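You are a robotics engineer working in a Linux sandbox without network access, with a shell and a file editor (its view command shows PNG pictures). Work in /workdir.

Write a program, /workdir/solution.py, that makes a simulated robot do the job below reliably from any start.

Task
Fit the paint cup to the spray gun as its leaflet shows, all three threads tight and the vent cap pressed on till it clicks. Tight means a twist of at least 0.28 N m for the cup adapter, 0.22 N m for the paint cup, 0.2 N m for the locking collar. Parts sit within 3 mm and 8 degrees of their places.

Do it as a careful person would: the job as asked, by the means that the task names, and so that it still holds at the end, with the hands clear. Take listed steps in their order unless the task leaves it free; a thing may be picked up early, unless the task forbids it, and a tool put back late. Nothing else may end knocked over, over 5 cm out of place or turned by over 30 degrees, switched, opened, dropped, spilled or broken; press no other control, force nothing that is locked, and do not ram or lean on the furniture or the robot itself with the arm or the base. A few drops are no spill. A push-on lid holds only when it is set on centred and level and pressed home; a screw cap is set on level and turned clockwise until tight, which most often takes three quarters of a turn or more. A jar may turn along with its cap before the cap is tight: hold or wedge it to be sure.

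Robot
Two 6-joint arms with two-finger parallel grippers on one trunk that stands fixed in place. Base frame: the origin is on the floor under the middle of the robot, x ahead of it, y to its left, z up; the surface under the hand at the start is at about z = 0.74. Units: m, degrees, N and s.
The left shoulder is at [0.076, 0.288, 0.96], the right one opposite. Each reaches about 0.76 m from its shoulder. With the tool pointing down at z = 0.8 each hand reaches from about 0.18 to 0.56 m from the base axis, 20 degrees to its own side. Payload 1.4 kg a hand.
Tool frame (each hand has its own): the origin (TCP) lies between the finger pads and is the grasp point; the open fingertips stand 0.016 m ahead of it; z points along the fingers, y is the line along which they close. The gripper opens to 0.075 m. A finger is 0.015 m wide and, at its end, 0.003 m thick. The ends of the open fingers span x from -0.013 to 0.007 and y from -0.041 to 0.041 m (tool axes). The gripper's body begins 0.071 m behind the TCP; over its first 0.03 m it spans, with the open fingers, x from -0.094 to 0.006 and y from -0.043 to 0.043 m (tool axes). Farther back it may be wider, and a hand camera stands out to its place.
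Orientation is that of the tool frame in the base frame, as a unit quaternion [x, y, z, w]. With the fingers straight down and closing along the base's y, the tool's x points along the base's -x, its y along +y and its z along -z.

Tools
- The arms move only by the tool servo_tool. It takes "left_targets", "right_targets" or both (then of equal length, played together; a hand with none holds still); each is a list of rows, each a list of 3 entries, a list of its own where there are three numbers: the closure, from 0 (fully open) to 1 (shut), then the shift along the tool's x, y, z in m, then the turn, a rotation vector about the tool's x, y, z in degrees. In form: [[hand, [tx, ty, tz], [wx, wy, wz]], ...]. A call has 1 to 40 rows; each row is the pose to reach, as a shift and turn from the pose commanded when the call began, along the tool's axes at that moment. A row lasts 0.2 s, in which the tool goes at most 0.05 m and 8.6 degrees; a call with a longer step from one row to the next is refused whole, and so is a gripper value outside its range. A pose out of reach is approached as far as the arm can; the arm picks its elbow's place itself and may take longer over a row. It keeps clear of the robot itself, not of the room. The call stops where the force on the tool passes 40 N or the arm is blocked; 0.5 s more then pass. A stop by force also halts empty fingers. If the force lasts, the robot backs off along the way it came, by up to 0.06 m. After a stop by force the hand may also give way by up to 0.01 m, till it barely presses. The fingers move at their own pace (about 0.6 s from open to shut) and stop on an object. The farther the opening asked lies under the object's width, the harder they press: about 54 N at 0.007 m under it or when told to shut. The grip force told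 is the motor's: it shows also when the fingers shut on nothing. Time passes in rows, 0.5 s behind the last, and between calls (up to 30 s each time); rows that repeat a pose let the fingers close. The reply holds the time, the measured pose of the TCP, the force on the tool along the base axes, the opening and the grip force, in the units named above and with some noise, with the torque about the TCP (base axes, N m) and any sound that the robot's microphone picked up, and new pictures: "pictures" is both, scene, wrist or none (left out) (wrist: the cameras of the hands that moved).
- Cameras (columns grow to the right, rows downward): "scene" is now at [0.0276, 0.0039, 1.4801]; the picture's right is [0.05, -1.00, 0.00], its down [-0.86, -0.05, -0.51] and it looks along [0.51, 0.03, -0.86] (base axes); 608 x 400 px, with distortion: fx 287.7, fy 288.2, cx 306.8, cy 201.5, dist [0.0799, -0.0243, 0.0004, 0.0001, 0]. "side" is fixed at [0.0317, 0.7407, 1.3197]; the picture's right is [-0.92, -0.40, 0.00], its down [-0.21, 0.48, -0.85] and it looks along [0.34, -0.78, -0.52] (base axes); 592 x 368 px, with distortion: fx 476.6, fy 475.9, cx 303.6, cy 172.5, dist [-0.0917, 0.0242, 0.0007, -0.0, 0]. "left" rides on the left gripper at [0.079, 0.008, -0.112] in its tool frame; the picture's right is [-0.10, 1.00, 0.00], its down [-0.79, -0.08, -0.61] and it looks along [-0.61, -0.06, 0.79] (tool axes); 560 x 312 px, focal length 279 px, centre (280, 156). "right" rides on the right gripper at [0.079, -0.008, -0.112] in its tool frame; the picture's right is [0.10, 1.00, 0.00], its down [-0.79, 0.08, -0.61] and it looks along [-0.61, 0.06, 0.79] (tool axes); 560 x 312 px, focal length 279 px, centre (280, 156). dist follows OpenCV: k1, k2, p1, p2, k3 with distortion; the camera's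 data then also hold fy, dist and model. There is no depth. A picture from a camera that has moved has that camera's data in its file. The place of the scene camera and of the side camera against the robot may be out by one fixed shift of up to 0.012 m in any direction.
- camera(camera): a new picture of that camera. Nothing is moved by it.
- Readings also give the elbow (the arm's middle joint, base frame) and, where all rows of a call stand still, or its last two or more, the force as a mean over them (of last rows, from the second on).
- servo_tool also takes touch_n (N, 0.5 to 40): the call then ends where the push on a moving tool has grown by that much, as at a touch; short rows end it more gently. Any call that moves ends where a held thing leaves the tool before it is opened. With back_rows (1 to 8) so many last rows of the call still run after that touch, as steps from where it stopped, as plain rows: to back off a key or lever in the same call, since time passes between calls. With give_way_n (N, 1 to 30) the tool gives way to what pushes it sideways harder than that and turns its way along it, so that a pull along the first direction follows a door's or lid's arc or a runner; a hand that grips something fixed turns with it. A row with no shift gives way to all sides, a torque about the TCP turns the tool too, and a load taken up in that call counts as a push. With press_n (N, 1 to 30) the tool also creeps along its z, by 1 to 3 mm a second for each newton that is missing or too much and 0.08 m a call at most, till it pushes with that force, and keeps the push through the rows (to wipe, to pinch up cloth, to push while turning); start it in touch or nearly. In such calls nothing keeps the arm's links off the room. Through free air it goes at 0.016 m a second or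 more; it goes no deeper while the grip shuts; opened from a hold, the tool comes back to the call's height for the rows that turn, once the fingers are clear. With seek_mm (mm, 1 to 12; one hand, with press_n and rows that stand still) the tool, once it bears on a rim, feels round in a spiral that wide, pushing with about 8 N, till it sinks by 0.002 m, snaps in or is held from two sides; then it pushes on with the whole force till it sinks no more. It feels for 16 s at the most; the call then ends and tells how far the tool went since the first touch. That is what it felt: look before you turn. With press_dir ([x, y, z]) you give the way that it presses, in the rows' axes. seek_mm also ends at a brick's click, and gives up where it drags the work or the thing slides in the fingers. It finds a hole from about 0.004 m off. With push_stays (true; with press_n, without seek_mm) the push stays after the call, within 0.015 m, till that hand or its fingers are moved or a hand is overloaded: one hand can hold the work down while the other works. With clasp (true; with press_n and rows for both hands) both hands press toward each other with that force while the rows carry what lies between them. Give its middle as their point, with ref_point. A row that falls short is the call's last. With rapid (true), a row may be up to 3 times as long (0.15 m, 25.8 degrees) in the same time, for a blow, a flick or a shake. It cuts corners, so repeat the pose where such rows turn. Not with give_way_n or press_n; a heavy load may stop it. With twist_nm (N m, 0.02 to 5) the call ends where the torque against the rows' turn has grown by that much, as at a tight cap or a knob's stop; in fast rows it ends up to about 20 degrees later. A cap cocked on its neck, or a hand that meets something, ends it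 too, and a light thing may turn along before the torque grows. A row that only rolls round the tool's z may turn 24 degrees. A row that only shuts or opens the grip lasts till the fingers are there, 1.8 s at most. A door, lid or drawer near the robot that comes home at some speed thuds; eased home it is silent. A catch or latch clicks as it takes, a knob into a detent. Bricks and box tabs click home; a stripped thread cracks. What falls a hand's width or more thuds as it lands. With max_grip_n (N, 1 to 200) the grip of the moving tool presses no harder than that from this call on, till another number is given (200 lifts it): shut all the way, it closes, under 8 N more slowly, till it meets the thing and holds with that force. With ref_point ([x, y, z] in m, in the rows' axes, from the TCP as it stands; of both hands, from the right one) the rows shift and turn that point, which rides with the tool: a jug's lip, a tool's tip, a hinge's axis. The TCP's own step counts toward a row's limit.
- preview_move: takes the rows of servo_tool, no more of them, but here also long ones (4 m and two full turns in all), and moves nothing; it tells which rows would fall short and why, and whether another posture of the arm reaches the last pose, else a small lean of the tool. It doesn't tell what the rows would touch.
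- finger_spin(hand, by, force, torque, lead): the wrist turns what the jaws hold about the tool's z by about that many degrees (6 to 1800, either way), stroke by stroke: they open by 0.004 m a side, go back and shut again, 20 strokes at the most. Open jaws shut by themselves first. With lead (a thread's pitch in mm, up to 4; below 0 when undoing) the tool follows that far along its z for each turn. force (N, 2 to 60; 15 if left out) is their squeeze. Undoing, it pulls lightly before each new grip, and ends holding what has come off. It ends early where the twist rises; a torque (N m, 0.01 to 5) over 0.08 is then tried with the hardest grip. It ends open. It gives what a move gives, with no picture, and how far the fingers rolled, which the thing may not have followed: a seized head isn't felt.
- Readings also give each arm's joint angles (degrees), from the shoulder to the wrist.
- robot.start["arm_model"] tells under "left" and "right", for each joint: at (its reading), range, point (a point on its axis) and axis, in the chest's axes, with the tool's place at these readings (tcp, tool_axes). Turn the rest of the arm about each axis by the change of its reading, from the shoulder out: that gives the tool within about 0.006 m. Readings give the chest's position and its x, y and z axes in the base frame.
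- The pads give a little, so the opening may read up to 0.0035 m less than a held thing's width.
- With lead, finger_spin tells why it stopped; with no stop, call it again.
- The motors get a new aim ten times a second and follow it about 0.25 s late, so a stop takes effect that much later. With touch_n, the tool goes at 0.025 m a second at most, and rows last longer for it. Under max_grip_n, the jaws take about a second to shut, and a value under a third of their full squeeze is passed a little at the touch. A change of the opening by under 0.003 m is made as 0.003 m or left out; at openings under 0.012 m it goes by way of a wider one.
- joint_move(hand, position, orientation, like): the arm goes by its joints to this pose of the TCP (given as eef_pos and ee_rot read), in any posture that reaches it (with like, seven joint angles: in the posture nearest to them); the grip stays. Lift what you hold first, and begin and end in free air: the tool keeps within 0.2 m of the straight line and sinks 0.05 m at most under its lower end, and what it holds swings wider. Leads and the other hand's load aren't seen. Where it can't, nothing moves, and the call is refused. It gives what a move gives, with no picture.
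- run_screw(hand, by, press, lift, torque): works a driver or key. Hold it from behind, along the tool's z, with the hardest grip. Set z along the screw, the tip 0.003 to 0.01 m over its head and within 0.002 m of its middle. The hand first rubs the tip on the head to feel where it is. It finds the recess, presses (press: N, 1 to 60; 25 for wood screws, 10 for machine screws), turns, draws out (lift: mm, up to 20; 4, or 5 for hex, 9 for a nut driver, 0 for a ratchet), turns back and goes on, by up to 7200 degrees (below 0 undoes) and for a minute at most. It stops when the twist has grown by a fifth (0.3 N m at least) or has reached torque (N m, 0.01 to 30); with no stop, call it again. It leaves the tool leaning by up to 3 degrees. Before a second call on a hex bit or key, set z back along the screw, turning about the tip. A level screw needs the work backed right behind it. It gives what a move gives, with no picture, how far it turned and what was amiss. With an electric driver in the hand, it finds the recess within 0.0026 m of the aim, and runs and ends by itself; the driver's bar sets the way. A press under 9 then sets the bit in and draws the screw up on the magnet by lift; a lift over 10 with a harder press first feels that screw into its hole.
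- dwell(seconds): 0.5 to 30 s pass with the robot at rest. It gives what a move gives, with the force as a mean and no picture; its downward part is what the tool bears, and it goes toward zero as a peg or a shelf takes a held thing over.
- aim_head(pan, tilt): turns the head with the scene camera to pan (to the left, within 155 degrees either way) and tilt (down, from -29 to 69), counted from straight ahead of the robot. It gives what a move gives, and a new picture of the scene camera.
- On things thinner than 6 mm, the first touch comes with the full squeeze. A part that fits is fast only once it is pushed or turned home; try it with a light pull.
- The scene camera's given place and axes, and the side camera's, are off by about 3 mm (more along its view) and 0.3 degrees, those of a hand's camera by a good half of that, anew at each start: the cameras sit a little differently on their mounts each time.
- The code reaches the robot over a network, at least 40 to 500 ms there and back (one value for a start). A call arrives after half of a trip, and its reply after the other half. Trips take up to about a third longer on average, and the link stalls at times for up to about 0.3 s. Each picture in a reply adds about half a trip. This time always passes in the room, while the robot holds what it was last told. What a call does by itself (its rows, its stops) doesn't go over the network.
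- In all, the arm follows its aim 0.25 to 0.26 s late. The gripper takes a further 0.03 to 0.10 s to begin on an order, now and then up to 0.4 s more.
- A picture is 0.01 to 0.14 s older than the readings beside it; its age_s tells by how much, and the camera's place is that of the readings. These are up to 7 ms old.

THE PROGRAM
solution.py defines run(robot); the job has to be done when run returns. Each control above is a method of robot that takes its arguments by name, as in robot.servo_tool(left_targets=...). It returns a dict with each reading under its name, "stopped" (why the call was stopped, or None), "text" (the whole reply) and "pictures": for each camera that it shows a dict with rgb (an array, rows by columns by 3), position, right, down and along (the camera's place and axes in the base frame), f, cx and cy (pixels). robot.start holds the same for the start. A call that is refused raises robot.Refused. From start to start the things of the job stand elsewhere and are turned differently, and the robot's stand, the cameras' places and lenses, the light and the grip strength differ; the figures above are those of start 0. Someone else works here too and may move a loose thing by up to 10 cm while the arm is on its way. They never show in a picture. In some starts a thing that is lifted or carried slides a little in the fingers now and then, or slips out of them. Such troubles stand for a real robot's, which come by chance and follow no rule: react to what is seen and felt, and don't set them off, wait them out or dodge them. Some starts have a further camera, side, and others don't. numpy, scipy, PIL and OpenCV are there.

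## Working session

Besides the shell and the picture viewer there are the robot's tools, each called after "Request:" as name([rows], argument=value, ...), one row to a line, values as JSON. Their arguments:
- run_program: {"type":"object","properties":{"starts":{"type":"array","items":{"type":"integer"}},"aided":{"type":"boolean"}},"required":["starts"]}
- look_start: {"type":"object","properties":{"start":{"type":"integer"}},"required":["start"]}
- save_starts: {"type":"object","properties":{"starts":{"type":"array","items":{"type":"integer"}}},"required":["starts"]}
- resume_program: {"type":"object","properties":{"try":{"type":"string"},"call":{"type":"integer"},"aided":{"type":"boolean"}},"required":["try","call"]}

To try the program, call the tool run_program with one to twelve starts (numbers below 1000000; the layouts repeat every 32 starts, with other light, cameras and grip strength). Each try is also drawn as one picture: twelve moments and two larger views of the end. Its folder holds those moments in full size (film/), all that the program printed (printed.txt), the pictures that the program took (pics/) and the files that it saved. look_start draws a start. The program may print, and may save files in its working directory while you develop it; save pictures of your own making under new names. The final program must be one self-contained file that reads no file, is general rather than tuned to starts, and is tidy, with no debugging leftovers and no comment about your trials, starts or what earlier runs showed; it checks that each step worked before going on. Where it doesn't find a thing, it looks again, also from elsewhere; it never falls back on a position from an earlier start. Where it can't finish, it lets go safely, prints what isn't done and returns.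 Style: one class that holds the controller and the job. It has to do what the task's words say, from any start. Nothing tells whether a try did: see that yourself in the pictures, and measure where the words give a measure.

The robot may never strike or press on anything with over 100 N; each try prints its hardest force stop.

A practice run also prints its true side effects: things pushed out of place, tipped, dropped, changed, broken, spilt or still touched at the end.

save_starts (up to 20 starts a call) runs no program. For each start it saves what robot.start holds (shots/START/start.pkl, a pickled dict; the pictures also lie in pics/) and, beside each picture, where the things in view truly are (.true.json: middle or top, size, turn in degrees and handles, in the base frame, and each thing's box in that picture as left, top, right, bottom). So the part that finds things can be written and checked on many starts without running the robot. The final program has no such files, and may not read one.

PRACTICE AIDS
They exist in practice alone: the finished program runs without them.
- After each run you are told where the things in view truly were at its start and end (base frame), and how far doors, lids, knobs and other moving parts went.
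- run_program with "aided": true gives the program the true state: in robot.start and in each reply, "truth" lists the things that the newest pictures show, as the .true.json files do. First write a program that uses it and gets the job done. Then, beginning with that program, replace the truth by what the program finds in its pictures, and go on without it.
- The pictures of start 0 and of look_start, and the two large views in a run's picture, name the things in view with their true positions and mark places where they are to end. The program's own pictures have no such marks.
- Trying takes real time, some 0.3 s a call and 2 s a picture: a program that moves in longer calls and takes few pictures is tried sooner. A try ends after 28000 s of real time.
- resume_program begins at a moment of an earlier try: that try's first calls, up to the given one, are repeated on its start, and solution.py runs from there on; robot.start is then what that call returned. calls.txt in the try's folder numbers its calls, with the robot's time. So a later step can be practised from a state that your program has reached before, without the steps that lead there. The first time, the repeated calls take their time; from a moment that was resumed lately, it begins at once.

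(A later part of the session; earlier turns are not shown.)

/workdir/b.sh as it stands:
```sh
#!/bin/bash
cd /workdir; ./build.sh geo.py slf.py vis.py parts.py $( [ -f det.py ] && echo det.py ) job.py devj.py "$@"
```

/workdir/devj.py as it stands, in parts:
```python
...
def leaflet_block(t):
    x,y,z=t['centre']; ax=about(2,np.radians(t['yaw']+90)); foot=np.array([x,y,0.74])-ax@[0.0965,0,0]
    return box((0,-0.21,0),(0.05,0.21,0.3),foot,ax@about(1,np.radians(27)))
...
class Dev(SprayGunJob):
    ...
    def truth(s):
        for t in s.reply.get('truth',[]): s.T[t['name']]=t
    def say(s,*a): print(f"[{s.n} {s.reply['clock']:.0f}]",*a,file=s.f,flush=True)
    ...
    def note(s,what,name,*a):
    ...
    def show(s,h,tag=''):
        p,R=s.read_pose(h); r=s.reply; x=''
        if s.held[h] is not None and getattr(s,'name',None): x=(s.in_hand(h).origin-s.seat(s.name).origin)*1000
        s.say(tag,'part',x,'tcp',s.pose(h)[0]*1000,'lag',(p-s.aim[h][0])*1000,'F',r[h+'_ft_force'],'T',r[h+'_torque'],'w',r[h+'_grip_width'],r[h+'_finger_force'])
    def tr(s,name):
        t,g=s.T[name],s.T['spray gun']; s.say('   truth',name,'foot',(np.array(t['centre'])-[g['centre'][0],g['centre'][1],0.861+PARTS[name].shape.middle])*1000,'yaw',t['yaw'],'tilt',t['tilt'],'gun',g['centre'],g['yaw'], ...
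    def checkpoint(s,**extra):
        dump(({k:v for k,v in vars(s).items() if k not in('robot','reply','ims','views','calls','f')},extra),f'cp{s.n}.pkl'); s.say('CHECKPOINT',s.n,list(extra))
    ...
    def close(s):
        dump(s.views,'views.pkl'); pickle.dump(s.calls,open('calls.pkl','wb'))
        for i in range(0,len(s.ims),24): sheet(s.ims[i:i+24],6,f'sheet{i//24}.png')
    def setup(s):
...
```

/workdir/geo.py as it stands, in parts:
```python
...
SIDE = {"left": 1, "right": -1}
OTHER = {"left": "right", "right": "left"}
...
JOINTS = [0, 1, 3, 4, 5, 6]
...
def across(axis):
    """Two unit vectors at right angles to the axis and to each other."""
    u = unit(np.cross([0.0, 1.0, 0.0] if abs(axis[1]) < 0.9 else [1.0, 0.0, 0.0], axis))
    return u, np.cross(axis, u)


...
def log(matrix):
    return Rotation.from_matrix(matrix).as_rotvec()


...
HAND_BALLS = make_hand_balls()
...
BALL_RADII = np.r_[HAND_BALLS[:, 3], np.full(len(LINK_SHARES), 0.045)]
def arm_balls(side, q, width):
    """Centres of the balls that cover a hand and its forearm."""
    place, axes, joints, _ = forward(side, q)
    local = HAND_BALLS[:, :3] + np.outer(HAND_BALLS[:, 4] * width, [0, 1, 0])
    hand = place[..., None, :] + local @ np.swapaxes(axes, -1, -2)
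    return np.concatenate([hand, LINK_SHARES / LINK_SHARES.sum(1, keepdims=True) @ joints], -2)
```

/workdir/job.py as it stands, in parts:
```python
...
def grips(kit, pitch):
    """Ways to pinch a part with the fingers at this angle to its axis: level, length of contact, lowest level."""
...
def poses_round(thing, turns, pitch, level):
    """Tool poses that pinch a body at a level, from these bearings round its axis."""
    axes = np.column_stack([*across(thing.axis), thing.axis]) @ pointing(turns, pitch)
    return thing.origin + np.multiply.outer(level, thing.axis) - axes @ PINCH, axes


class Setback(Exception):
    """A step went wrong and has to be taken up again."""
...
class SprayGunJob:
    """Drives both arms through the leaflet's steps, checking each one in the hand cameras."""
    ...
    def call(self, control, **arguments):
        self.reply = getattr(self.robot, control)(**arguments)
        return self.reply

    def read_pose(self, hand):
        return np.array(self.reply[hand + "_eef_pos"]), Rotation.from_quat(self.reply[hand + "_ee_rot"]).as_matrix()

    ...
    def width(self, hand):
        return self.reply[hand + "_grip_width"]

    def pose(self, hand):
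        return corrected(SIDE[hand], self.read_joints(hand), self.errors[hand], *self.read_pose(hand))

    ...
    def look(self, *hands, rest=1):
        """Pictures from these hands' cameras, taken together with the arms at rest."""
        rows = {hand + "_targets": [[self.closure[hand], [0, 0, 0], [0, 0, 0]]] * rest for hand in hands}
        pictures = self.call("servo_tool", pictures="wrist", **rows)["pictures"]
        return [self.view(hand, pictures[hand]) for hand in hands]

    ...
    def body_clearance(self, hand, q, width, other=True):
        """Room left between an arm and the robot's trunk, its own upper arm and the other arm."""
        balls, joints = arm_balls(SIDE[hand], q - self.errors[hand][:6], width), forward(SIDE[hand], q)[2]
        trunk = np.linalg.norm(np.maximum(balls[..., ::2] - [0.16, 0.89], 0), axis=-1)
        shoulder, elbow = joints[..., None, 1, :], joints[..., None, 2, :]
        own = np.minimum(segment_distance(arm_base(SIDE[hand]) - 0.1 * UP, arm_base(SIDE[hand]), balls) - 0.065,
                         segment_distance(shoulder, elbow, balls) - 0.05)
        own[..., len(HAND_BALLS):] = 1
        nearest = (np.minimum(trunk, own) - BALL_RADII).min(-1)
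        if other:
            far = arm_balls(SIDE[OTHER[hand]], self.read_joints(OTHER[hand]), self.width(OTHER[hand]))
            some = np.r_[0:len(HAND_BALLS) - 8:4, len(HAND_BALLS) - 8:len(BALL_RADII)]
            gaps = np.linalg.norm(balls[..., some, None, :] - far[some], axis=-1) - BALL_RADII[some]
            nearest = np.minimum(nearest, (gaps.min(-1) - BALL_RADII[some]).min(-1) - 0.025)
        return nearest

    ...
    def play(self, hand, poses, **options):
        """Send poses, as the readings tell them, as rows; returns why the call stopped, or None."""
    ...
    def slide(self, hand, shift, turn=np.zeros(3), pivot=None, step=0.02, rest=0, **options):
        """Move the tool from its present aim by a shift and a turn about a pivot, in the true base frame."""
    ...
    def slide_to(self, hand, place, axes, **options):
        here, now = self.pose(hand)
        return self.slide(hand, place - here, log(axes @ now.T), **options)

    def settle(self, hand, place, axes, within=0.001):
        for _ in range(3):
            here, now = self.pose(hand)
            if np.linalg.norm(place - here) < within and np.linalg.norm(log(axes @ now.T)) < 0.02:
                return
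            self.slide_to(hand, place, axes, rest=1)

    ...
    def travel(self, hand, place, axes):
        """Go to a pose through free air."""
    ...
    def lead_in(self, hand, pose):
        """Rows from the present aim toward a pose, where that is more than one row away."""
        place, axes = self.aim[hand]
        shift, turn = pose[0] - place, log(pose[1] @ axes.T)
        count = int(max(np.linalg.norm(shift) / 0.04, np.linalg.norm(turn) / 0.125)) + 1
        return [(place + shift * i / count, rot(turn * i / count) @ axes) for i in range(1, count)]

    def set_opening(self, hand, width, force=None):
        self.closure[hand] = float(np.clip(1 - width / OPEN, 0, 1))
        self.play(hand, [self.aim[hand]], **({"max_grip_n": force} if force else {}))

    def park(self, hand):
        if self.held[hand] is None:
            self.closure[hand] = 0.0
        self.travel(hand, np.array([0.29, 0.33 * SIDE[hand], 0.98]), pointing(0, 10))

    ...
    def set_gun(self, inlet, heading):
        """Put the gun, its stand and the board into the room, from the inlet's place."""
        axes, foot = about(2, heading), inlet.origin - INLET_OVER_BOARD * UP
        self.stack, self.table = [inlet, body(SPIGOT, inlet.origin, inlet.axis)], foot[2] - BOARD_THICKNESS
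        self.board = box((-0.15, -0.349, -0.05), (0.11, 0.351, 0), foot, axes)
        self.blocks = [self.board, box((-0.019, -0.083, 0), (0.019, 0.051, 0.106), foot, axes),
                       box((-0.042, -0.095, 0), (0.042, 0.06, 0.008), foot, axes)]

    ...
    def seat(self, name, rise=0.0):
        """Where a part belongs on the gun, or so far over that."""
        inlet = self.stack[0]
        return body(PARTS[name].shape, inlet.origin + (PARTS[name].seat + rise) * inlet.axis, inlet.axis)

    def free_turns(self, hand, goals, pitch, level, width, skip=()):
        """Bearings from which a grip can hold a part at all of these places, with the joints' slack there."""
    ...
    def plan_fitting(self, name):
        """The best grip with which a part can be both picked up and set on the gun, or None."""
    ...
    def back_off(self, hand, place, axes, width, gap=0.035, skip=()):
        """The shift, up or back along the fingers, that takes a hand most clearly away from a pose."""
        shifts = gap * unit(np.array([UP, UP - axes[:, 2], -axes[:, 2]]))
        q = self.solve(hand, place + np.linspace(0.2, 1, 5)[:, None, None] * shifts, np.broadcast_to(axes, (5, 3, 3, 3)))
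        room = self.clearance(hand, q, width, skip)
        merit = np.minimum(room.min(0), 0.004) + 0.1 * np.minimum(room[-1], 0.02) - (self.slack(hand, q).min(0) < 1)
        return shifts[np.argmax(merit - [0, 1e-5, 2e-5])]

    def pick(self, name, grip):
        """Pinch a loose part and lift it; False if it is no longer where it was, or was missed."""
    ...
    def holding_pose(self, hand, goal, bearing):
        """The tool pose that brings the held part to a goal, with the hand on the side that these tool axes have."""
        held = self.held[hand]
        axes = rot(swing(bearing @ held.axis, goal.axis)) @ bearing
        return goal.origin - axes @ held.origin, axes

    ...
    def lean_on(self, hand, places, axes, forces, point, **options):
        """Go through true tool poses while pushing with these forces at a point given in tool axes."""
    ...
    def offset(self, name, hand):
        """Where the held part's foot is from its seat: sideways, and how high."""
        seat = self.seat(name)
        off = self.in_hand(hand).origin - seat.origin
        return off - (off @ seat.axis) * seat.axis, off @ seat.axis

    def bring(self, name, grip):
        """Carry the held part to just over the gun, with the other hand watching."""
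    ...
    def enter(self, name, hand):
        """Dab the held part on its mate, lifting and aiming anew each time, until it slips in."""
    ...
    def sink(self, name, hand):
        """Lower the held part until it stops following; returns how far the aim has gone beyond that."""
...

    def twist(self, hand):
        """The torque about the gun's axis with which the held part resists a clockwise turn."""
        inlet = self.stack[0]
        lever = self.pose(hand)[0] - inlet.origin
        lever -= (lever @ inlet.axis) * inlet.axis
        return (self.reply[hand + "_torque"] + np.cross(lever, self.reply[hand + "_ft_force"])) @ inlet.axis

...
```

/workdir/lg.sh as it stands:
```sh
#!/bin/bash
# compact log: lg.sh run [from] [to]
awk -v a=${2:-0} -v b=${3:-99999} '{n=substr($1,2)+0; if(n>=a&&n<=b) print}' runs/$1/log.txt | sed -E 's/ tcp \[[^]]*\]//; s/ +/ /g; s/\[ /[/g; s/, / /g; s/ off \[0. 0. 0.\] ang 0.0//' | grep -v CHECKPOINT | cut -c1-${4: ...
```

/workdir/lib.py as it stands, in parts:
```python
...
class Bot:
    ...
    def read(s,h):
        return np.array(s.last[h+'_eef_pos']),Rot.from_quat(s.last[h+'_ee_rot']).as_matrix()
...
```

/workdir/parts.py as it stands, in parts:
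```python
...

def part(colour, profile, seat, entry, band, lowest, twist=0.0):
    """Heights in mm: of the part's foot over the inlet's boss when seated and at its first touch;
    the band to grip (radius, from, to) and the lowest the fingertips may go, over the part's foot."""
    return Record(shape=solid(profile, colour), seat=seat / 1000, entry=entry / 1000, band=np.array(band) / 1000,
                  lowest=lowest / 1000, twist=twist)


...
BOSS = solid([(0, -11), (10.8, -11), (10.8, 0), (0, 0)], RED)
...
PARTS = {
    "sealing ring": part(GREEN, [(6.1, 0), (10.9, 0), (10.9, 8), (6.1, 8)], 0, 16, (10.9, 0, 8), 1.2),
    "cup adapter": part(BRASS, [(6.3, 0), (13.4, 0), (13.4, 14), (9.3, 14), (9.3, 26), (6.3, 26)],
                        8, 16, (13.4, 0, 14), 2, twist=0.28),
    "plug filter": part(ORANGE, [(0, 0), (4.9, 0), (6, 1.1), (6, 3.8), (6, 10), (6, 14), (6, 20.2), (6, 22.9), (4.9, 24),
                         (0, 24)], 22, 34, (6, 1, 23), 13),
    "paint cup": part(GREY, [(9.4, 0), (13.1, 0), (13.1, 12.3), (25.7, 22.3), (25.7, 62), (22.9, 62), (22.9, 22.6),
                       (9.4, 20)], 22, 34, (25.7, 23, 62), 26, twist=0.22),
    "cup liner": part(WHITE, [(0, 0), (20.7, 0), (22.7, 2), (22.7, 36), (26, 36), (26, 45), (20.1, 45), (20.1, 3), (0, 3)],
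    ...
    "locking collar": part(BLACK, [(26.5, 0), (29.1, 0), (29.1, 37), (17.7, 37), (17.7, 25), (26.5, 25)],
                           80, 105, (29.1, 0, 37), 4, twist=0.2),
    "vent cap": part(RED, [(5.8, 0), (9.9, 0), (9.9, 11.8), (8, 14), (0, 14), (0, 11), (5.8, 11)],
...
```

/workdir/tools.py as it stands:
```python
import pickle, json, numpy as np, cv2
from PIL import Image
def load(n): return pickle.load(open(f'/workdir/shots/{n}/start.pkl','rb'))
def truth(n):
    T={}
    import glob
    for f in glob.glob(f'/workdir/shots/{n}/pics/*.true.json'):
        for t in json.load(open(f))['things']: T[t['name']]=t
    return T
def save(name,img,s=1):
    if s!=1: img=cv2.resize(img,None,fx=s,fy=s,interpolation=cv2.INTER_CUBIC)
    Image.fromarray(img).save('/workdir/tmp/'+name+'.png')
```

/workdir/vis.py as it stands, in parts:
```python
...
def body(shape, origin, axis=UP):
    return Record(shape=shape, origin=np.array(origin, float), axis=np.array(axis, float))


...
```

Request:
run_program(starts=[4,33,31], aided=true)

```text
start 4: the program ran to its end; ended at 865 s after 473 calls; force stops 0; side effects: none; picture: runs/017_start4/film.png
truly, at the start (base frame, m): sealing ring middle [0.463, 0.169, 0.753], turned -56.0 degrees; plug filter middle [0.289, 0.086, 0.761], turned 178.0 degrees; cup liner middle [0.337, 0.351, 0.771], turned 131.0 degrees; paint strainer middle [0.499, -0.193, 0.757], turned -7.0 degrees; cup lid middle [0.33, -0.093, 0.763], turned 57.0 degrees; cup adapter middle [0.395, 0.147, 0.762], turned 95.0 degrees; paint cup middle [0.251, 0.025, 0.78], turned -136.0 degrees; locking collar middle [0.496, -0.101, 0.767], turned -81.0 degrees; vent cap middle [0.46, -0.274, 0.756], turned 125.0 degrees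; spray gun middle [0.397, 0.036, 0.817], turned -90.0 degrees; gun parts board middle [0.377, 0.053, 0.791], turned -90.0 degrees; spray gun leaflet middle [0.661, 0.047, 0.873], turned -91.0 degrees
truly, at the end (base frame, m): sealing ring middle [0.397, 0.053, 0.867], turned -60.0 degrees; plug filter middle [0.397, 0.053, 0.897], turned 60.0 degrees; cup liner middle [0.337, 0.351, 0.771], turned 131.0 degrees; paint strainer middle [0.499, -0.193, 0.757], turned -7.0 degrees; cup lid middle [0.33, -0.093, 0.763], turned 57.0 degrees; cup adapter middle [0.397, 0.053, 0.884], turned 98.0 degrees; paint cup middle [0.397, 0.053, 0.916], turned -64.0 degrees; locking collar middle [0.496, -0.101, 0.767], turned -81.0 degrees; vent cap middle [0.46, -0.274, 0.756], turned 125.0 degrees; spray gun middle [0.397, 0.036, 0.817], turned -90.0 degrees; gun parts board middle [0.377, 0.053, 0.791], turned -90.0 degrees; spray gun leaflet middle [0.661, 0.047, 0.873], turned -91.0 degrees

start 33: the program ran to its end; ended at 669 s after 405 calls; force stops 0; side effects: none; picture: runs/017_start33/film.png
truly, at the start (base frame, m): sealing ring middle [0.263, 0.432, 0.753], turned 138.0 degrees; plug filter middle [0.359, 0.331, 0.761], turned 92.0 degrees; cup liner middle [0.263, 0.188, 0.771], turned -17.0 degrees; paint strainer middle [0.199, 0.045, 0.757], turned -104.0 degrees; cup lid middle [0.456, -0.005, 0.763], turned -117.0 degrees; cup adapter middle [0.452, 0.252, 0.762], turned -100.0 degrees; paint cup middle [0.42, 0.095, 0.78], turned 102.0 degrees; locking collar middle [0.224, -0.17, 0.767], turned 104.0 degrees; vent cap middle [0.225, -0.101, 0.756], turned 51.0 degrees; spray gun middle [0.347, 0.086, 0.817], turned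 -90.0 degrees; gun parts board middle [0.327, 0.103, 0.791], turned -90.0 degrees; spray gun leaflet middle [0.616, 0.115, 0.873], turned -92.0 degrees
truly, at the end (base frame, m): sealing ring middle [0.347, 0.103, 0.867], turned 30.0 degrees; plug filter middle [0.347, 0.103, 0.897], turned -30.0 degrees; cup liner middle [0.263, 0.188, 0.771], turned -17.0 degrees; paint strainer middle [0.199, 0.045, 0.757], turned -104.0 degrees; cup lid middle [0.456, -0.005, 0.763], turned -117.0 degrees; cup adapter middle [0.347, 0.103, 0.884], turned 150.0 degrees; paint cup middle [0.347, 0.103, 0.916], turned 36.0 degrees; locking collar middle [0.224, -0.17, 0.767], turned 104.0 degrees; vent cap middle [0.225, -0.101, 0.756], turned 51.0 degrees; spray gun middle [0.347, 0.086, 0.817], turned -90.0 degrees; gun parts board middle [0.327, 0.103, 0.791], turned -90.0 degrees; spray gun leaflet middle [0.616, 0.115, 0.873], turned -92.0 degrees

start 31: the program ran to its end; ended at 621 s after 409 calls; force stops 0; side effects: none; picture: runs/017_start31/film.png
truly, at the start (base frame, m): sealing ring middle [0.404, -0.059, 0.753], turned 110.0 degrees; plug filter middle [0.27, 0.397, 0.761], turned -17.0 degrees; cup liner middle [0.422, 0.23, 0.771], turned 73.0 degrees; paint strainer middle [0.278, -0.024, 0.757], turned -7.0 degrees; cup lid middle [0.342, -0.264, 0.763], turned -147.0 degrees; cup adapter middle [0.355, -0.067, 0.762], turned -101.0 degrees; paint cup middle [0.489, 0.076, 0.78], turned 131.0 degrees; locking collar middle [0.284, 0.145, 0.767], turned -8.0 degrees; vent cap middle [0.478, -0.022, 0.756], turned 162.0 degrees; spray gun middle [0.397, 0.036, 0.817], turned -90.0 degrees; gun parts board middle [0.377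, 0.053, 0.791], turned -90.0 degrees; spray gun leaflet middle [0.65, 0.07, 0.873], turned -93.0 degrees
truly, at the end (base frame, m): sealing ring middle [0.397, 0.053, 0.867], turned 97.0 degrees; plug filter middle [0.397, 0.053, 0.897], turned -119.0 degrees; cup liner middle [0.422, 0.23, 0.771], turned 73.0 degrees; paint strainer middle [0.278, -0.024, 0.757], turned -6.0 degrees; cup lid middle [0.342, -0.264, 0.763], turned -147.0 degrees; cup adapter middle [0.397, 0.053, 0.884], turned -159.0 degrees; paint cup middle [0.397, 0.053, 0.916], turned 93.0 degrees; locking collar middle [0.284, 0.145, 0.767], turned -8.0 degrees; vent cap middle [0.478, -0.022, 0.756], turned 162.0 degrees; spray gun middle [0.397, 0.036, 0.817], turned -90.0 degrees; gun parts board middle [0.377, 0.053, 0.791], turned -90.0 degrees; spray gun leaflet middle [0.65, 0.07, 0.873], turned -93.0 degrees
```

```bash
cd /workdir && for s in 4 33 31; do echo == $s; ./lg.sh 017_start$s 37 999 200 | grep "line\|left [0-9]\|right [0-9]\|>\|end" | sed -E 's/ T \[[^]]*\]//; s/ inlet.*//' | cut -c1-190; ./lg.sh 017_start$s 37 999 200 | grep "dab\|more" | awk '{printf "%s %s|", $1, $0}' | sed -E 's/\[[0-9]+ \[[0-9]+ [0-9]+\]//g; s/ lag[^|]*//g; s/ part//g'; echo; done
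```

```text
== 4
[50 119] line sealing ring sup 0.65 0.69 n 303 174 vs truth [-0.2 0. 0.1] ax [0.1 -0. ] [1. 0.6] nudge [[-1.6 -1.6 0.9] [-0.9 -1.0 2.0]] az [-49 37 118]
[64 145] line sealing ring sup 0.61 0.71 n 236 134 vs truth [0. -1.3 0.2] ax [0.4 0.2] [-0.6 -0.3] nudge [[-1.2 0.8 1.2] [-0.3 -0.5 0.2]] az [-48 118 37]
[64 145] end part [0.1 -0.2 0.2] lag [-0.1 -0.1 8.4] F [0.5 -0.4 4.1] w 0.0207 23.1
[68 150] cup adapter left 45.0 0.0020000000000000347 32
[85 189] line cup adapter sup 0.68 0.70 n 470 280 vs truth [-0.4 0.1 0.3] ax [0.4 -0.1] [1. 0.3] nudge [[-0.8 -1.0 -0.1] [-0.5 -2.2 0.5]] az [-48 73 10]
[97 212] line cup adapter sup 0.68 0.65 n 354 396 vs truth [0.2 -0.7 -0.1] ax [0.7 -0. ] [0.9 0.6] nudge [[-0.5 0.9 -0.6] [-0.7 -1.2 1.6]] az [-48 36 130]
[97 212] end part [-0. 0.1 2.9] lag [-0.7 1.4 7.3] F [-3.8 3.5 4.3] w 0.0262 22.7
[231 471] plug filter left 20.0 0.012999999999999992 27
[248 510] line plug filter sup 0.70 0.66 n 544 238 vs truth [-0.1 0.2 0.1] ax [0.3 0.2] [0. -0.4] nudge [[1.2 1.6 -0.2] [-1.1 2.8 1.3]] az [-49 37 117]
[263 540] line plug filter sup 0.68 0.59 n 568 111 vs truth [0.7 -0.1 -0.2] ax [0.4 0.3] [0. 2.3] nudge [[0.9 1.8 0.4] [-0.1 0.7 1.4]] az [-50 37 109]
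[263 540] end part [0.7 -1.6 -0.2] lag [0.6 -0.3 8.3] F [-0.7 0.4 4.1] w 0.0112 25.2
[267 545] paint cup left 20.0 0.02600000000000001 25
[281 587] line paint cup sup 0.68 0.67 n 543 558 vs truth [0.2 -0.5 -0.1] ax [0.1 0.1] [0.6 0.2] nudge [[1.3 1.7 0.5] [-1.0 2.3 1.1]] az [-49 25 109]
[296 616] line paint cup sup 0.66 0.71 n 414 553 vs truth [0.9 -0.7 -0.4] ax [0.2 0. ] [0.1 0.1] nudge [[-1.9 1.8 1.2] [0.6 1.1 0.6]] az [-49 109 25]
[296 616] end part [-0.1 0.2 3.6] lag [-1.4 -0.4 10.1] F [0.6 -0.1 5.3] w 0.0503 22.9
[371 764] > stopped in row 1 (left hand): the held thing left the tool; the commanded pose is now the measured one
[387 796] > stopped in row 5 (left hand): the held thing left the tool; the commanded pose is now the measured one
[396 813] > stopped in row 3 (left hand): the held thing left the tool; the commanded pose is now the measured one
[412 843] > stopped in row 8 (left hand): the held thing left the tool; the commanded pose is now the measured one
[422 864] > left hand out of reach approached as far as the arm can: row 2 (row 2: joint 4 at its end (1 is at the shoulder); short by 0.012 m and 0.0 degrees)
 dab 0 [-0. -0.4 12.8]| dab 0 [-0.3 0.1 6.6]| more [-0.7 -0.3 4.1]| dab 0 [-0.5 0.5 10.7]| more [-0.2 -0.2 9.3]| dab 0 [0.2 0.1 10.2]| dab 1 [0.3 -0.3 11.3]| dab 2 [-0.3 0.2 9.3]|
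== 33
[53 112] line sealing ring sup 0.64 0.68 n 243 162 vs truth [0.7 -0. 0.1] ax [0.3 0.1] [0.6 -0.3] nudge [[-2.2 2.2 1.2] [-0.1 1.4 1.9]] az [-49 38 109]
[68 136] line sealing ring sup 0.61 0.70 n 212 124 vs truth [-0.1 -1.1 0.1] ax [0.3 -0. ] [0.5 -1. ] nudge [[1.0 0.4 1.3] [-0.0 2.1 -0.5]] az [-49 109 25]
[68 136] end part [-0.1 -0.1 0.1] lag [0.2 1.3 9. ] F [0.0 0.7 5.1] w 0.0202 22.2
[72 140] cup adapter left 0.0 0.0050000000000000365 48
[89 178] line cup adapter sup 0.66 0.68 n 324 255 vs truth [0.8 0.1 0.6] ax [0.5 -0.5] [0.3 -0.4] nudge [[-0.5 3.2 -0.4] [1.2 1.4 1.2]] az [-49 50 117]
[97 190] > left hand out of reach approached as far as the arm can: row 2 (row 2: the arm would meet the other arm; short by 0.003 m and 0.0 degrees)
[102 207] line cup adapter sup 0.66 0.67 n 216 256 vs truth [-0.2 -0.9 -0. ] ax [0.2 -0. ] [-0.3 0.4] nudge [[-0.4 2.0 -0.2] [2.4 -0.7 1.7]] az [-49 49 117]
[102 207] end part [-0.1 -0. 3. ] lag [0. -0.1 0. ] F [1.7 0.2 3.6] w 0.0259 21.6
[233 437] plug filter left 0.0 0.01299999999999999 48
[250 472] line plug filter sup 0.68 0.70 n 506 219 vs truth [0.7 -0.3 -0.2] ax [0.8 0.4] [0.3 0.1] nudge [[2.1 4.2 -0.2] [2.6 2.4 0.5]] az [-114 85 0]
[268 506] line plug filter sup 0.65 0.61 n 482 103 vs truth [-0.3 -0.5 -0.3] ax [0.6 0.3] [1. -0.3] nudge [[0.6 4.7 0.1] [3.1 6.1 -1.0]] az [-114 0 86]
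[268 506] end part [-0.5 0.5 -0.3] lag [2.1 -0.4 3.2] F [0.3 -1.1 5.5] w 0.0115 24.9
[272 511] paint cup left 10.0 0.03200000000000001 46
[286 546] line paint cup sup 0.64 0.67 n 441 657 vs truth [-0.1 0.9 0.3] ax [0.6 0.1] [1. -0.2] nudge [[-0.4 3.3 -0.7] [-1.9 6.2 -0.6]] az [-49 37 109]
[300 574] line paint cup sup 0.67 0.67 n 342 651 vs truth [-0.1 1.3 -0.2] ax [0.3 -0.2] [0.7 0.2] nudge [[0.6 2.6 -1.3] [0.3 1.1 0.6]] az [-49 25 109]
[300 574] end part [-0.4 0.1 3.8] lag [-0.3 -0.2 2. ] F [0.4 0.1 5.8] w 0.0506 21.3
 dab 0 [-0.4 -0.6 15.6]| more [0.2 0.1 12.7]| dab 0 [2.4 0.2 8. ]| dab 1 [-0.1 0.1 4.5]| dab 0 [1.6 -1. 11.4]| more [1.8 -1. 11.3]| dab 1 [1.8 -0.9 11.3]| dab 2 [1.8 -0.9 11.2]| more [1.8 -1. 11.1]| dab 3 [1.8 -0.7 11.4]| dab 4 [0.1 0.9 1.9]| dab 0 [0.2 -1. 12.1]| more [0.1 -1.3 12. ]| dab 1 [-0.4 -0.7 6.3]|
== 31
[50 96] line sealing ring sup 0.53 0.62 n 250 160 vs truth [-0.1 0.2 0.6] ax [0.4 0.1] [0.6 -0. ] nudge [[1.0 2.0 -0.7] [0.4 1.2 -0.9]] az [-121 73 2]
[66 122] line sealing ring sup 0.49 0.53 n 187 106 vs truth [0.2 0.2 0.1] ax [0.1 -0.1] [-0.6 -1.3] nudge [[-2.5 1.8 -0.7] [0.6 -1.0 -0.3]] az [-121 1 85]
[66 122] end part [0.2 0.3 0.1] lag [-0.1 -1.6 8.8] F [0.0 -0.6 4.1] w 0.0203 20.9
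[70 126] cup adapter left 0.0 0.002000000000000034 48
[86 157] line cup adapter sup 0.56 0.55 n 302 293 vs truth [0. 0.2 1. ] ax [-0.1 0.1] [0. -1.7] nudge [[0.1 -1.5 -0.0] [0.9 0.9 -1.6]] az [-121 74 1]
[95 172] line cup adapter sup 0.59 0.55 n 191 273 vs truth [0. -0.1 0.4] ax [-0. 0.2] [0.7 -0.2] nudge [[-2.3 1.1 -0.4] [0.4 -0.9 0.0]] az [-120 1 85]
[95 172] end part [-0.1 -0. 3.4] lag [-1.2 0.7 3.1] F [-0.1 -0.9 1.9] w 0.0259 20.6
[190 333] > stopped in row 6 (left hand): the held thing left the tool; the commanded pose is now the measured one
[201 352] > stopped in row 5 (left hand): the held thing left the tool; the commanded pose is now the measured one
[229 395] > stopped in row 6 (left hand): the held thing left the tool; the commanded pose is now the measured one
[241 413] plug filter left 0.0 0.01299999999999999 42
[256 444] line plug filter sup 0.57 0.56 n 457 196 vs truth [0.7 0.2 0.1] ax [0.1 -0.2] [0.3 0.2] nudge [[1.0 0.9 1.8] [-1.8 1.7 2.3]] az [-135 74 1]
[269 463] line plug filter sup 0.53 0.47 n 442 92 vs truth [-0.4 0.4 -0.3] ax [0.1 -0.1] [1. -1.3] nudge [[-0.3 2.0 1.6] [-0.3 2.6 2.2]] az [-136 1 85]
[269 463] end part [-0.6 0.6 -0.3] lag [-4.1 0.8 7.9] F [1.0 -0.7 3.4] w 0.0113 22.9
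[273 467] paint cup left 10.0 0.026000000000000006 42
[287 498] line paint cup sup 0.56 0.56 n 472 617 vs truth [0.7 0.5 -0.3] ax [0.3 -0.2] [0.6 0.3] nudge [[-3.3 -0.2 1.4] [-2.3 1.7 1.7]] az [-49 37 109]
[300 519] line paint cup sup 0.58 0.57 n 341 615 vs truth [-0.3 0.4 -0.5] ax [0.3 -0.5] [0.6 -0.1] nudge [[-2.3 2.3 1.1] [-2.0 0.8 -0.6]] az [-49 109 38]
[300 519] end part [-0.5 0.4 3.5] lag [-3.8 0.9 7.7] F [0.4 -0.2 3.7] w 0.0504 26.7
 dab 0 [0.6 0.3 14.9]| dab 1 [0.7 -0.4 14.9]| dab 2 [-0.3 -0.3 13.3]| dab 0 [0.1 0.7 4. ]| dab 0 [0.2 0.3 7.1]| dab 0 [0.7 -1. 11.6]| dab 1 [-0.7 -0.6 7.4]|
```

```bash
cd /workdir && for s in 33 4 31; do echo == $s; ./lg.sh 017_start$s 37 999 200 | grep "turn\|arc\|truth cup ad\|truth paint" | grep -v "vs truth" | sed -E 's/^\[[0-9]+ [0-9]+\] //; s/turn ([0-9]+) tw ([-0-9.]+) None part.*/\1:\2/; s/truth .* foot \[[^ ]+ [^ ]+ ([^ ]+)\] yaw ([-0-9]+).*\] ([-0-9]+)\.0 (.*)/ z\1 yaw\2 gun\3,\4\n/; s/arc [0-9]+ [0-9]+ grip/F/' | tr '\n' ' ' | sed 's/F /\nF /g'; echo; done
```

```text
== 33
 z13. yaw165 gun-91,1  
F 10 52:0.06 105:0.06  z13. yaw61 gun-91,0  
F 10 150:0.05 195:0.08 240:0.02 285:-0.02  z12. yaw-116 gun-90,0  
F 10 330:0.02 375:0.05 420:0.02 465:0.06  z12. yaw66 gun-90,0  
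F 10 510:0.01 555:0.08 600:0.02 645:0.00  z11. yaw-114 gun-90,0  
F 10 690:0.02 735:0.04 780:0.04 825:0.05  z11. yaw67 gun-90,0  
F 10 870:0.03 915:0.04 960:0.03 1005:0.06  z10. yaw-112 gun-90,0  
F 10 1050:0.05 1095:0.12 1140:0.13 1185:0.11  z10. yaw162 gun-91,0  
F 14 1230:0.14 1275:0.17  z10. yaw159 gun-91,1  
F 18 1320:0.20  z10. yaw157 gun-91,1  
F 22 1365:0.18  z10. yaw156 gun-91,1  
F 26 1410:0.27  z10. yaw153 gun-91,1  
F 30 1455:0.35  z10. yaw152 gun-91,1  
F 30 1500:0.32  z10. yaw151 gun-91,1  
F 30 1545:0.42  z10. yaw151 gun-91,1   z10. yaw152 gun-90,0   z28. yaw35 gun-90,0  
F 10 50:0.06 100:0.07  z28. yaw-64 gun-91,1  
F 10 145:0.04 190:0.07 235:0.07 280:0.02  z27. yaw118 gun-91,1  
F 10 325:0.02 370:0.05 415:0.11 460:0.04  z26. yaw-60 gun-91,1  
F 10 505:0.07 550:0.06 595:0.06 640:0.08  z25. yaw122 gun-91,1  
F 10 685:0.05 730:0.38  z24. yaw36 gun-91,0   z24. yaw36 gun-90,0  
== 4
 z13. yaw130 gun-90,1  
F 10 65:0.02  z13. yaw65 gun-90,0  
F 10 117:0.05 168:0.08 220:-0.00  z12. yaw-89 gun-90,0  
F 10 272:0.08 323:0.04 375:0.03  z12. yaw127 gun-91,0  
F 10 427:0.04 478:0.06 530:0.05  z11. yaw-28 gun-91,0  
F 10 582:0.07 633:0.06 685:0.03  z11. yaw177 gun-90,0  
F 10 737:0.04 788:0.02 840:0.08  z11. yaw23 gun-91,0  
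F 10 892:0.04 943:0.06 995:0.06  z10. yaw-128 gun-90,0  
F 14 1047:0.08 1098:0.03 1150:0.05  z10. yaw131 gun-91,1  
F 18 1202:0.10 1253:0.14 1305:0.09  z10. yaw127 gun-91,1  
F 22 1357:0.15 1408:0.19  z10. yaw126 gun-91,1  
F 26 1460:0.38  z10. yaw122 gun-91,0  
F 30 1512:0.31  z10. yaw119 gun-91,1  
F 30 1563:0.28  z10. yaw118 gun-91,1  
F 30 1615:0.18  z10. yaw118 gun-91,0   z10. yaw119 gun-90,0   z28. yaw-44 gun-90,0  
F 10 50:0.05  z28. yaw-94 gun-91,1  
F 10 110:0.07 170:0.06  z27. yaw148 gun-91,1  
F 10 230:0.06 290:0.08  z27. yaw31 gun-91,1  
F 10 350:0.06 410:0.10  z26. yaw-88 gun-91,1  
F 10 470:0.09 530:0.08  z25. yaw154 gun-91,1  
F 10 590:0.08 650:0.02  z25. yaw35 gun-91,1  
F 10 710:0.13 770:0.19  z24. yaw-47 gun-91,1  
F 14 830:0.29  z24. yaw-50 gun-91,1  
F 18 890:0.05 950:0.02  z25. yaw-55 gun-90,2  
F 22 1010:0.21  z24. yaw-64 gun-91,1  
F 26 1070:0.08 turn 1130 tw 0.07 stopped in row 5 (left hand): the held thing left the tool; the commanded pose is now the measured one part [-19.1 35.8 17.7] lag [0. 0. 0.] 
F [-1.5 1.4 -0.7] T [-0.02 0.06  z24. yaw-63 gun-90,0  
F 30 1190:-0.11 turn 1250 tw -0.03 stopped in row 3 (left hand): the held thing left the tool; the commanded pose is now the measured one part [-23.3 28.9 21.3] lag [0. 0. 0.] 
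F [-2.0 1.7 -1.4] T [-0.01 0.0  z24. yaw-63 gun-90,0  
F 30 1310:0.26  z24. yaw-65 gun-91,1  
F 30 turn 1370 tw 0.00 stopped in row 8 (left hand): the held thing left the tool; the commanded pose is now the measured one part [24.4 -15.3 36.4] lag [0. 0. 0.] 
F [0.9 -0.4 0.5] T [0.02 0.02 0 1430:-0.03  z24. yaw-64 gun-90,0   z24. yaw-64 gun-90,0  
== 31
 z13. yaw-137 gun-90,0  
F 10 45:0.05  z13. yaw179 gun-90,0  
F 10 90:0.05 135:0.04 180:0.08 225:0.04  z12. yaw1 gun-91,1  
F 10 270:0.06 315:0.01 360:0.03 405:0.03  z12. yaw-178 gun-91,1  
F 10 450:0.06 495:0.08 540:0.08 585:0.02  z11. yaw5 gun-91,1  
F 10 630:0.02 675:0.05 720:0.04 765:0.04  z11. yaw-174 gun-91,1  
F 10 810:0.00 855:0.05 900:0.06 945:0.04  z10. yaw7 gun-91,1  
F 10 990:0.03 1035:0.04 1080:0.05 1125:0.17  z10. yaw-137 gun-91,1  
F 14 1170:0.21  z10. yaw-140 gun-91,1  
F 18 1215:0.12 1260:0.17  z10. yaw-143 gun-91,1  
F 22 1305:0.10 turn 1350 tw -0.04 stopped in row 6 (left hand): the held thing left the tool; the commanded pose is now the measured one part [21.6 -9.2 2.4] lag [0. 0. 0.] 
F [0.7 -0.3 -0.7] T [0.03 -0.04  1395:-0.00 1440:0.07  z10. yaw-145 gun-90,0  
F 26 1485:0.05 turn 1530 tw 0.01 stopped in row 5 (left hand): the held thing left the tool; the commanded pose is now the measured one part [16.3 -6.5 4.9] lag [0. 0. 0.] 
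F [1.7 1.0 1.3] T [-0.01 -0.04 -0 1575:0.01 1620:0.07  z10. yaw-146 gun-91,1  
F 30 1665:0.15 1710:0.17  z10. yaw-147 gun-91,1  
F 30 1755:0.19  z10. yaw-147 gun-91,1  
F 30 1800:0.12 turn 1845 tw -0.01 stopped in row 6 (left hand): the held thing left the tool; the commanded pose is now the measured one part [21.3 -7.4 6.5] lag [0. 0. 0.] 
F [-0.1 0.5 -0.7] T [-0.04 -0.05 1890:0.06 1935:0.01  z10. yaw-146 gun-90,0   z10. yaw-146 gun-90,0   z28. yaw106 gun-90,1  
F 10 48:0.04 95:0.04  z28. yaw12 gun-91,0  
F 10 140:0.01 185:0.08 230:0.05 275:0.08  z27. yaw-166 gun-90,1  
F 10 320:0.09 365:0.09 410:0.09 455:0.06  z26. yaw15 gun-90,1  
F 10 500:0.04 545:0.06 590:0.04 635:0.07  z25. yaw-164 gun-90,0  
F 10 680:0.06 725:0.28  z24. yaw109 gun-91,0  
F 14 770:0.11 815:0.40  z24. yaw92 gun-91,1   z24. yaw93 gun-90,0  
```

```bash
cd /workdir && cat > t8.py <<'EOF'
from devj import *
from tools import truth
def q(r,h): return np.radians(r[h+'_joint angles'])[JOINTS]
for run,n in (('017_start33',97),('016_start31',48)):
    c=pickle.load(open(f'runs/{run}/calls.pkl','rb')); r=c[n-1][2]; print([l for l in r['text'].split('\n') if 'short' in l])
    A=arm_balls(1,q(r,'left'),r['left_grip_width']); B=arm_balls(-1,q(r,'right'),r['right_grip_width'])
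    g=np.linalg.norm(A[:,None]-B,axis=-1)-BALL_RADII[:,None]-BALL_RADII; i,k=np.unravel_index(g.argmin(),g.shape); n=len(HAND_BALLS)
    print(g.min(),i-n,k-n,HAND_BALLS[min(i,n-1)]*1000,HAND_BALLS[min(k,n-1)]*1000, r['left_eef_pos'],r['right_eef_pos'])
import collections
print(collections.Counter(tuple(truth(n)['spray gun']['centre'][:2]) for n in range(32)))
EOF
python3 t8.py
```

```text
['left hand out of reach, approached as far as the arm can: row 2 (row 2: the arm would meet the other arm; short by 0.003 m and 0.0 degrees)']
0.0370545719346437 -32 -72 [-88.  -24.5 -74.   15.    0. ] [-24.3   3.8 -12.    3.8 500. ] [0.3475, 0.1064, 0.8993] [0.4629, -0.0253, 0.9439]
['right hand out of reach, approached as far as the arm can: row 15 (row 15: the arm would meet the other arm; short by 0.02 m and 5.0 degrees)']
0.04901737144252131 -29 -64 [-88.  49. -74.  15.   0.] [-30.5   5.  -20.    5.  500. ] [0.3887, 0.0501, 0.9086] [0.4949, -0.0846, 0.9538]
Counter({(0.397, 0.036): 5, (0.397, -0.014): 4, (0.497, -0.014): 4, (0.397, 0.086): 3, (0.447, 0.086): 3, (0.447, -0.064): 2, (0.347, 0.086): 2, (0.497, 0.086): 2, (0.497, 0.036): 1, (0.547, 0.036): 1, (0.397, -0.064): 1, (0.447, -0.014): 1, (0.547, -0.014): 1, (0.447, 0.036): 1, (0.597, -0.014): 1})
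```

```bash
cd /workdir
python3 - <<'EOF'
s=open('job.py').read()
s=s.replace("(gaps.min(-1) - BALL_RADII[some]).min(-1) - 0.025)","(gaps.min(-1) - BALL_RADII[some]).min(-1) - 0.05)")
a=s.index('    def twist(self')
s=s[:a]+'''    def let_go(self, hand, name):
        """Stop pushing, then open the fingers just clear of the part."""
        self.play(hand, self.lead_in(hand, self.read_pose(hand)) + [self.read_pose(hand)])
        self.set_opening(hand, 2 * PARTS[name].band[0] + 0.012)
        self.held[hand] = None

    def withdraw(self, hand):
        self.slide(hand, self.back_off(hand, *self.pose(hand), self.width(hand), 0.04))

    # ------------------------------------------------------------ screwing and pressing

    def plan_turning(self, name):
        """The grip that turns a part on the gun best, with its first bearing and how far it can go clockwise."""
        kit, plans = PARTS[name], []
        for pitch in range(0, 71, 5):
            ways = [way for way in grips(kit, pitch) if way[2] >= kit.lowest - 1e-6]
            level, contact, _ = max(ways, key=lambda way: (round(min(way[1], 0.016), 4), way[0]), default=(0, 0, 0))
            for hand in SIDE if contact else ():
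                free = set(self.free_turns(hand, [self.seat(name), self.seat(name, 0.025)], pitch, level,
                                           2 * kit.band[0] + 0.012)[0])
                for first in free:
                    arc = 5 * next(k for k in range(1, 42) if k > 40 or (first - 5 * k) % 360 not in free) - 5
                    plans.append(Record(hand=hand, pitch=pitch, level=level, first=first, arc=arc,
                                        merit=2 * np.log(arc + 1) - pitch / 20 + min(contact, 0.016) / 0.008))
        best = max(plans, key=lambda plan: plan.merit, default=None)
        if best is None or best.arc < 25:
            raise RuntimeError(f"neither hand can turn the {name}")
        return best

    def twist(self, hand, readings=1):
        """The torque about the gun's axis with which the held part resists a clockwise turn."""
        inlet, torques = self.stack[0], []
        for count in range(readings):
            if count:
                self.call("dwell", seconds=0.5)
            lever = self.pose(hand)[0] - inlet.origin
            torques.append((self.reply[hand + "_torque"] + np.cross(lever, self.reply[hand + "_ft_force"])) @ inlet.axis)
        return np.mean(torques)

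    def bearing_of(self, hand):
        u, v = across(self.stack[0].axis)
        y = self.pose(hand)[1][:, 1]
        return np.degrees(np.arctan2(-y @ u, y @ v))

    def swivel(self, hand, degrees, **options):
        """Turn a hand about the gun's axis, anticlockwise."""
        inlet = self.stack[0]
        return self.slide(hand, np.zeros(3), np.radians(degrees) * inlet.axis, inlet.origin, **options)

    def room_to_turn(self, plan):
        return (self.bearing_of(plan.hand) - plan.first + plan.arc + 60) % 360 - 60

    def take_hold(self, name, plan, force, rise):
        """Turn the open hand back to its first bearing and grip the part there."""
        hand = plan.hand
        self.swivel(hand, plan.arc - self.room_to_turn(plan))
        self.settle(hand, *poses_round(self.seat(name, rise), plan.first, plan.pitch, plan.level), within=0.0015)
        self.set_opening(hand, 0, force)
        if abs(self.width(hand) - 2 * PARTS[name].band[0] + 0.001) > 0.004:
            raise Setback(f"the {name} is not where it should be on the gun")

    def screw(self, name, rise):
        """Run a part down its thread with a light grip, then tighten it in small steps with a firm one."""
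        kit, plan = PARTS[name], self.plan_turning(name)
        hand, turned = plan.hand, 0.0
        self.note("turning", name, plan)
        self.park(OTHER[hand])
        place, axes = poses_round(self.seat(name, rise), plan.first, plan.pitch, plan.level)
        self.set_opening(hand, 2 * kit.band[0] + 0.012)
        shift = self.back_off(hand, place, axes, self.width(hand))
        self.travel(hand, place + shift, axes)
        self.slide_to(hand, place + 0.3 * shift, axes)
        self.slide_to(hand, place, axes, step=0.006)
        while True:
            self.take_hold(name, plan, 14, rise * max(0.0, 1 - turned / (360 * kit.turns)))
            self.slide(hand, -0.003 * self.stack[0].axis)
            snug = False
            while not snug and (room := self.room_to_turn(plan)) > 10:
                stopped = self.swivel(hand, -room, twist_nm=0.1)
                turned += room - self.room_to_turn(plan)
                self.show(hand, f"turn {turned:.0f} tw {self.twist(hand):.2f}")
                if not stopped:
                    break
                self.swivel(hand, -4)
                snug = self.twist(hand, 2) > 0.12
                self.show(hand, f"  snug {snug} tw {self.twist(hand):.2f}")
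            self.let_go(hand, name)
            if snug and self.tighten(name, plan):
                break
            if turned > 360 * (kit.turns + 1.5):
                raise Setback(f"the {name} turns without getting tight")
        self.withdraw(hand)

    def tighten(self, name, plan):
        hand, wanted = plan.hand, PARTS[name].twist + 0.13
        self.take_hold(name, plan, 200 if PARTS[name].band[0] < 0.02 else 35, 0.0)
        twist = 0.0
        while twist < wanted and self.room_to_turn(plan) > max(3, plan.arc - 70):
            self.swivel(hand, -float(np.clip((wanted - twist) / 0.06, 1.5, 4)))
            twist = self.twist(hand)
            if twist > wanted - 0.05:
                twist = self.twist(hand, 4)
            self.show(hand, f"tight {plan.arc - self.room_to_turn(plan):.1f} tw {twist:.2f}")
        self.let_go(hand, name)
        return twist >= wanted

    def press_home(self, name, hand):
        """Push the held part down harder and harder until it clicks."""
        self.set_opening(hand, 0, 200)
        place, axes = self.holding_pose(hand, self.seat(name), self.pose(hand)[1])
        for force in range(3, 37, 3):
            forces = np.outer([force - 2, force - 1, force, force], -self.stack[0].axis)
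            stopped = self.lean_on(hand, [place] * 4, [axes] * 4, forces, self.held[hand].origin)
            self.show(hand, f"press {force}")
            if "click" in self.reply["text"] or stopped:
                break
        return "click" in self.reply["text"]
'''
open('job.py','w').write(s)
s=open('parts.py').read()
s=s.replace("lowest, twist=0.0):","lowest, twist=0.0, turns=0):").replace("twist=twist)","twist=twist, turns=turns)").replace("twist=0.28)","twist=0.28, turns=3)").replace("twist=0.22)","twist=0.22, turns=2)").replace("twist=0.2)","twist=0.2, turns=3)")
open('parts.py','w').write(s)
EOF
cat > ex9.py <<'EOF'
from devj import *
def run(robot):
    j=Dev(robot)
    try:
        j.setup(); j.checkpoint()
        for name in list(PARTS):
            j.name=name; kit=PARTS[name]
            g=j.plan_fitting(name); h=g.hand; j.say(name,h,g.pitch,g.lowest,len(g.turns))
            j.park(OTHER[h]); ok=j.pick(name,g); j.show(h,f'picked {ok}')
            if not ok: break
            j.bring(name,g); j.checkpoint(g=g,name=name)
            if not j.enter(name,h): break
            beyond=j.sink(name,h); rise=j.offset(name,h)[1]
            j.look(h); j.show(h,'end'); j.tr(name); j.checkpoint(g=g,name=name,beyond=beyond)
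            if name=='vent cap': j.say('click',j.press_home(name,h))
            j.let_go(h,name); j.stack.append(j.seat(name,rise*bool(kit.twist))); j.withdraw(h)
            if kit.twist: j.stack.pop(); j.screw(name,rise); j.stack.append(j.seat(name))
            j.look(h,OTHER[h]); j.tr(name); j.checkpoint(name=name)
        for h in SIDE: j.park(h)
    finally: j.close()
EOF
cat > t5.py <<'EOF'
from devj import *
from tools import load,truth
class R:
    def __init__(s,n): s.start=load(n)
def offline(n):
    j=SprayGunJob(R(n)); T=truth(n); g=T['spray gun']['centre']; j.set_gun(body(BOSS,[g[0],g[1]+0.0168,0.863]),0); j.blocks.append(leaflet_block(T['spray gun leaflet'])); j.T=T; return j
if __name__=='__main__':
  seen=set()
  for n in range(32):
    j=offline(n); g=tuple(j.T['spray gun']['centre'][:2])
    if g in seen: continue
    seen.add(g); out=[]
    for k in PARTS:
        if PARTS[k].twist: t=time.time(); p=j.plan_turning(k); out.append(f'{p.hand[0]} p{p.pitch} arc{p.arc} lv{p.level*1000:.0f}')
        j.stack.append(j.seat(k))
    print(n,g,out,'%.1fs'%(time.time()-t))
EOF
python3 t5.py
```

```text
0 (0.447, -0.064) ['r p5 arc200 lv9', 'r p20 arc125 lv52', 'r p30 arc125 lv28'] 0.1s
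1 (0.347, 0.086) ['l p0 arc200 lv8', 'l p0 arc200 lv52', 'l p5 arc160 lv26'] 0.2sTraceback (most recent call last):
  File "/workdir/t5.py", line 10, in <module>
    j=offline(n); g=tuple(j.T['spray gun']['centre'][:2])
  File "/workdir/t5.py", line 6, in offline
    j=SprayGunJob(R(n)); T=truth(n); g=T['spray gun']['centre']; j.set_gun(body(BOSS,[g[0],g[1]+0.0168,0.863]),0); j.blocks.append(leaflet_block(T['spray gun leaflet'])); j.T=T; return j
                                                                                                                                                 ~^^^^^^^^^^^^^^^^^^^^^
KeyError: 'spray gun leaflet'
```

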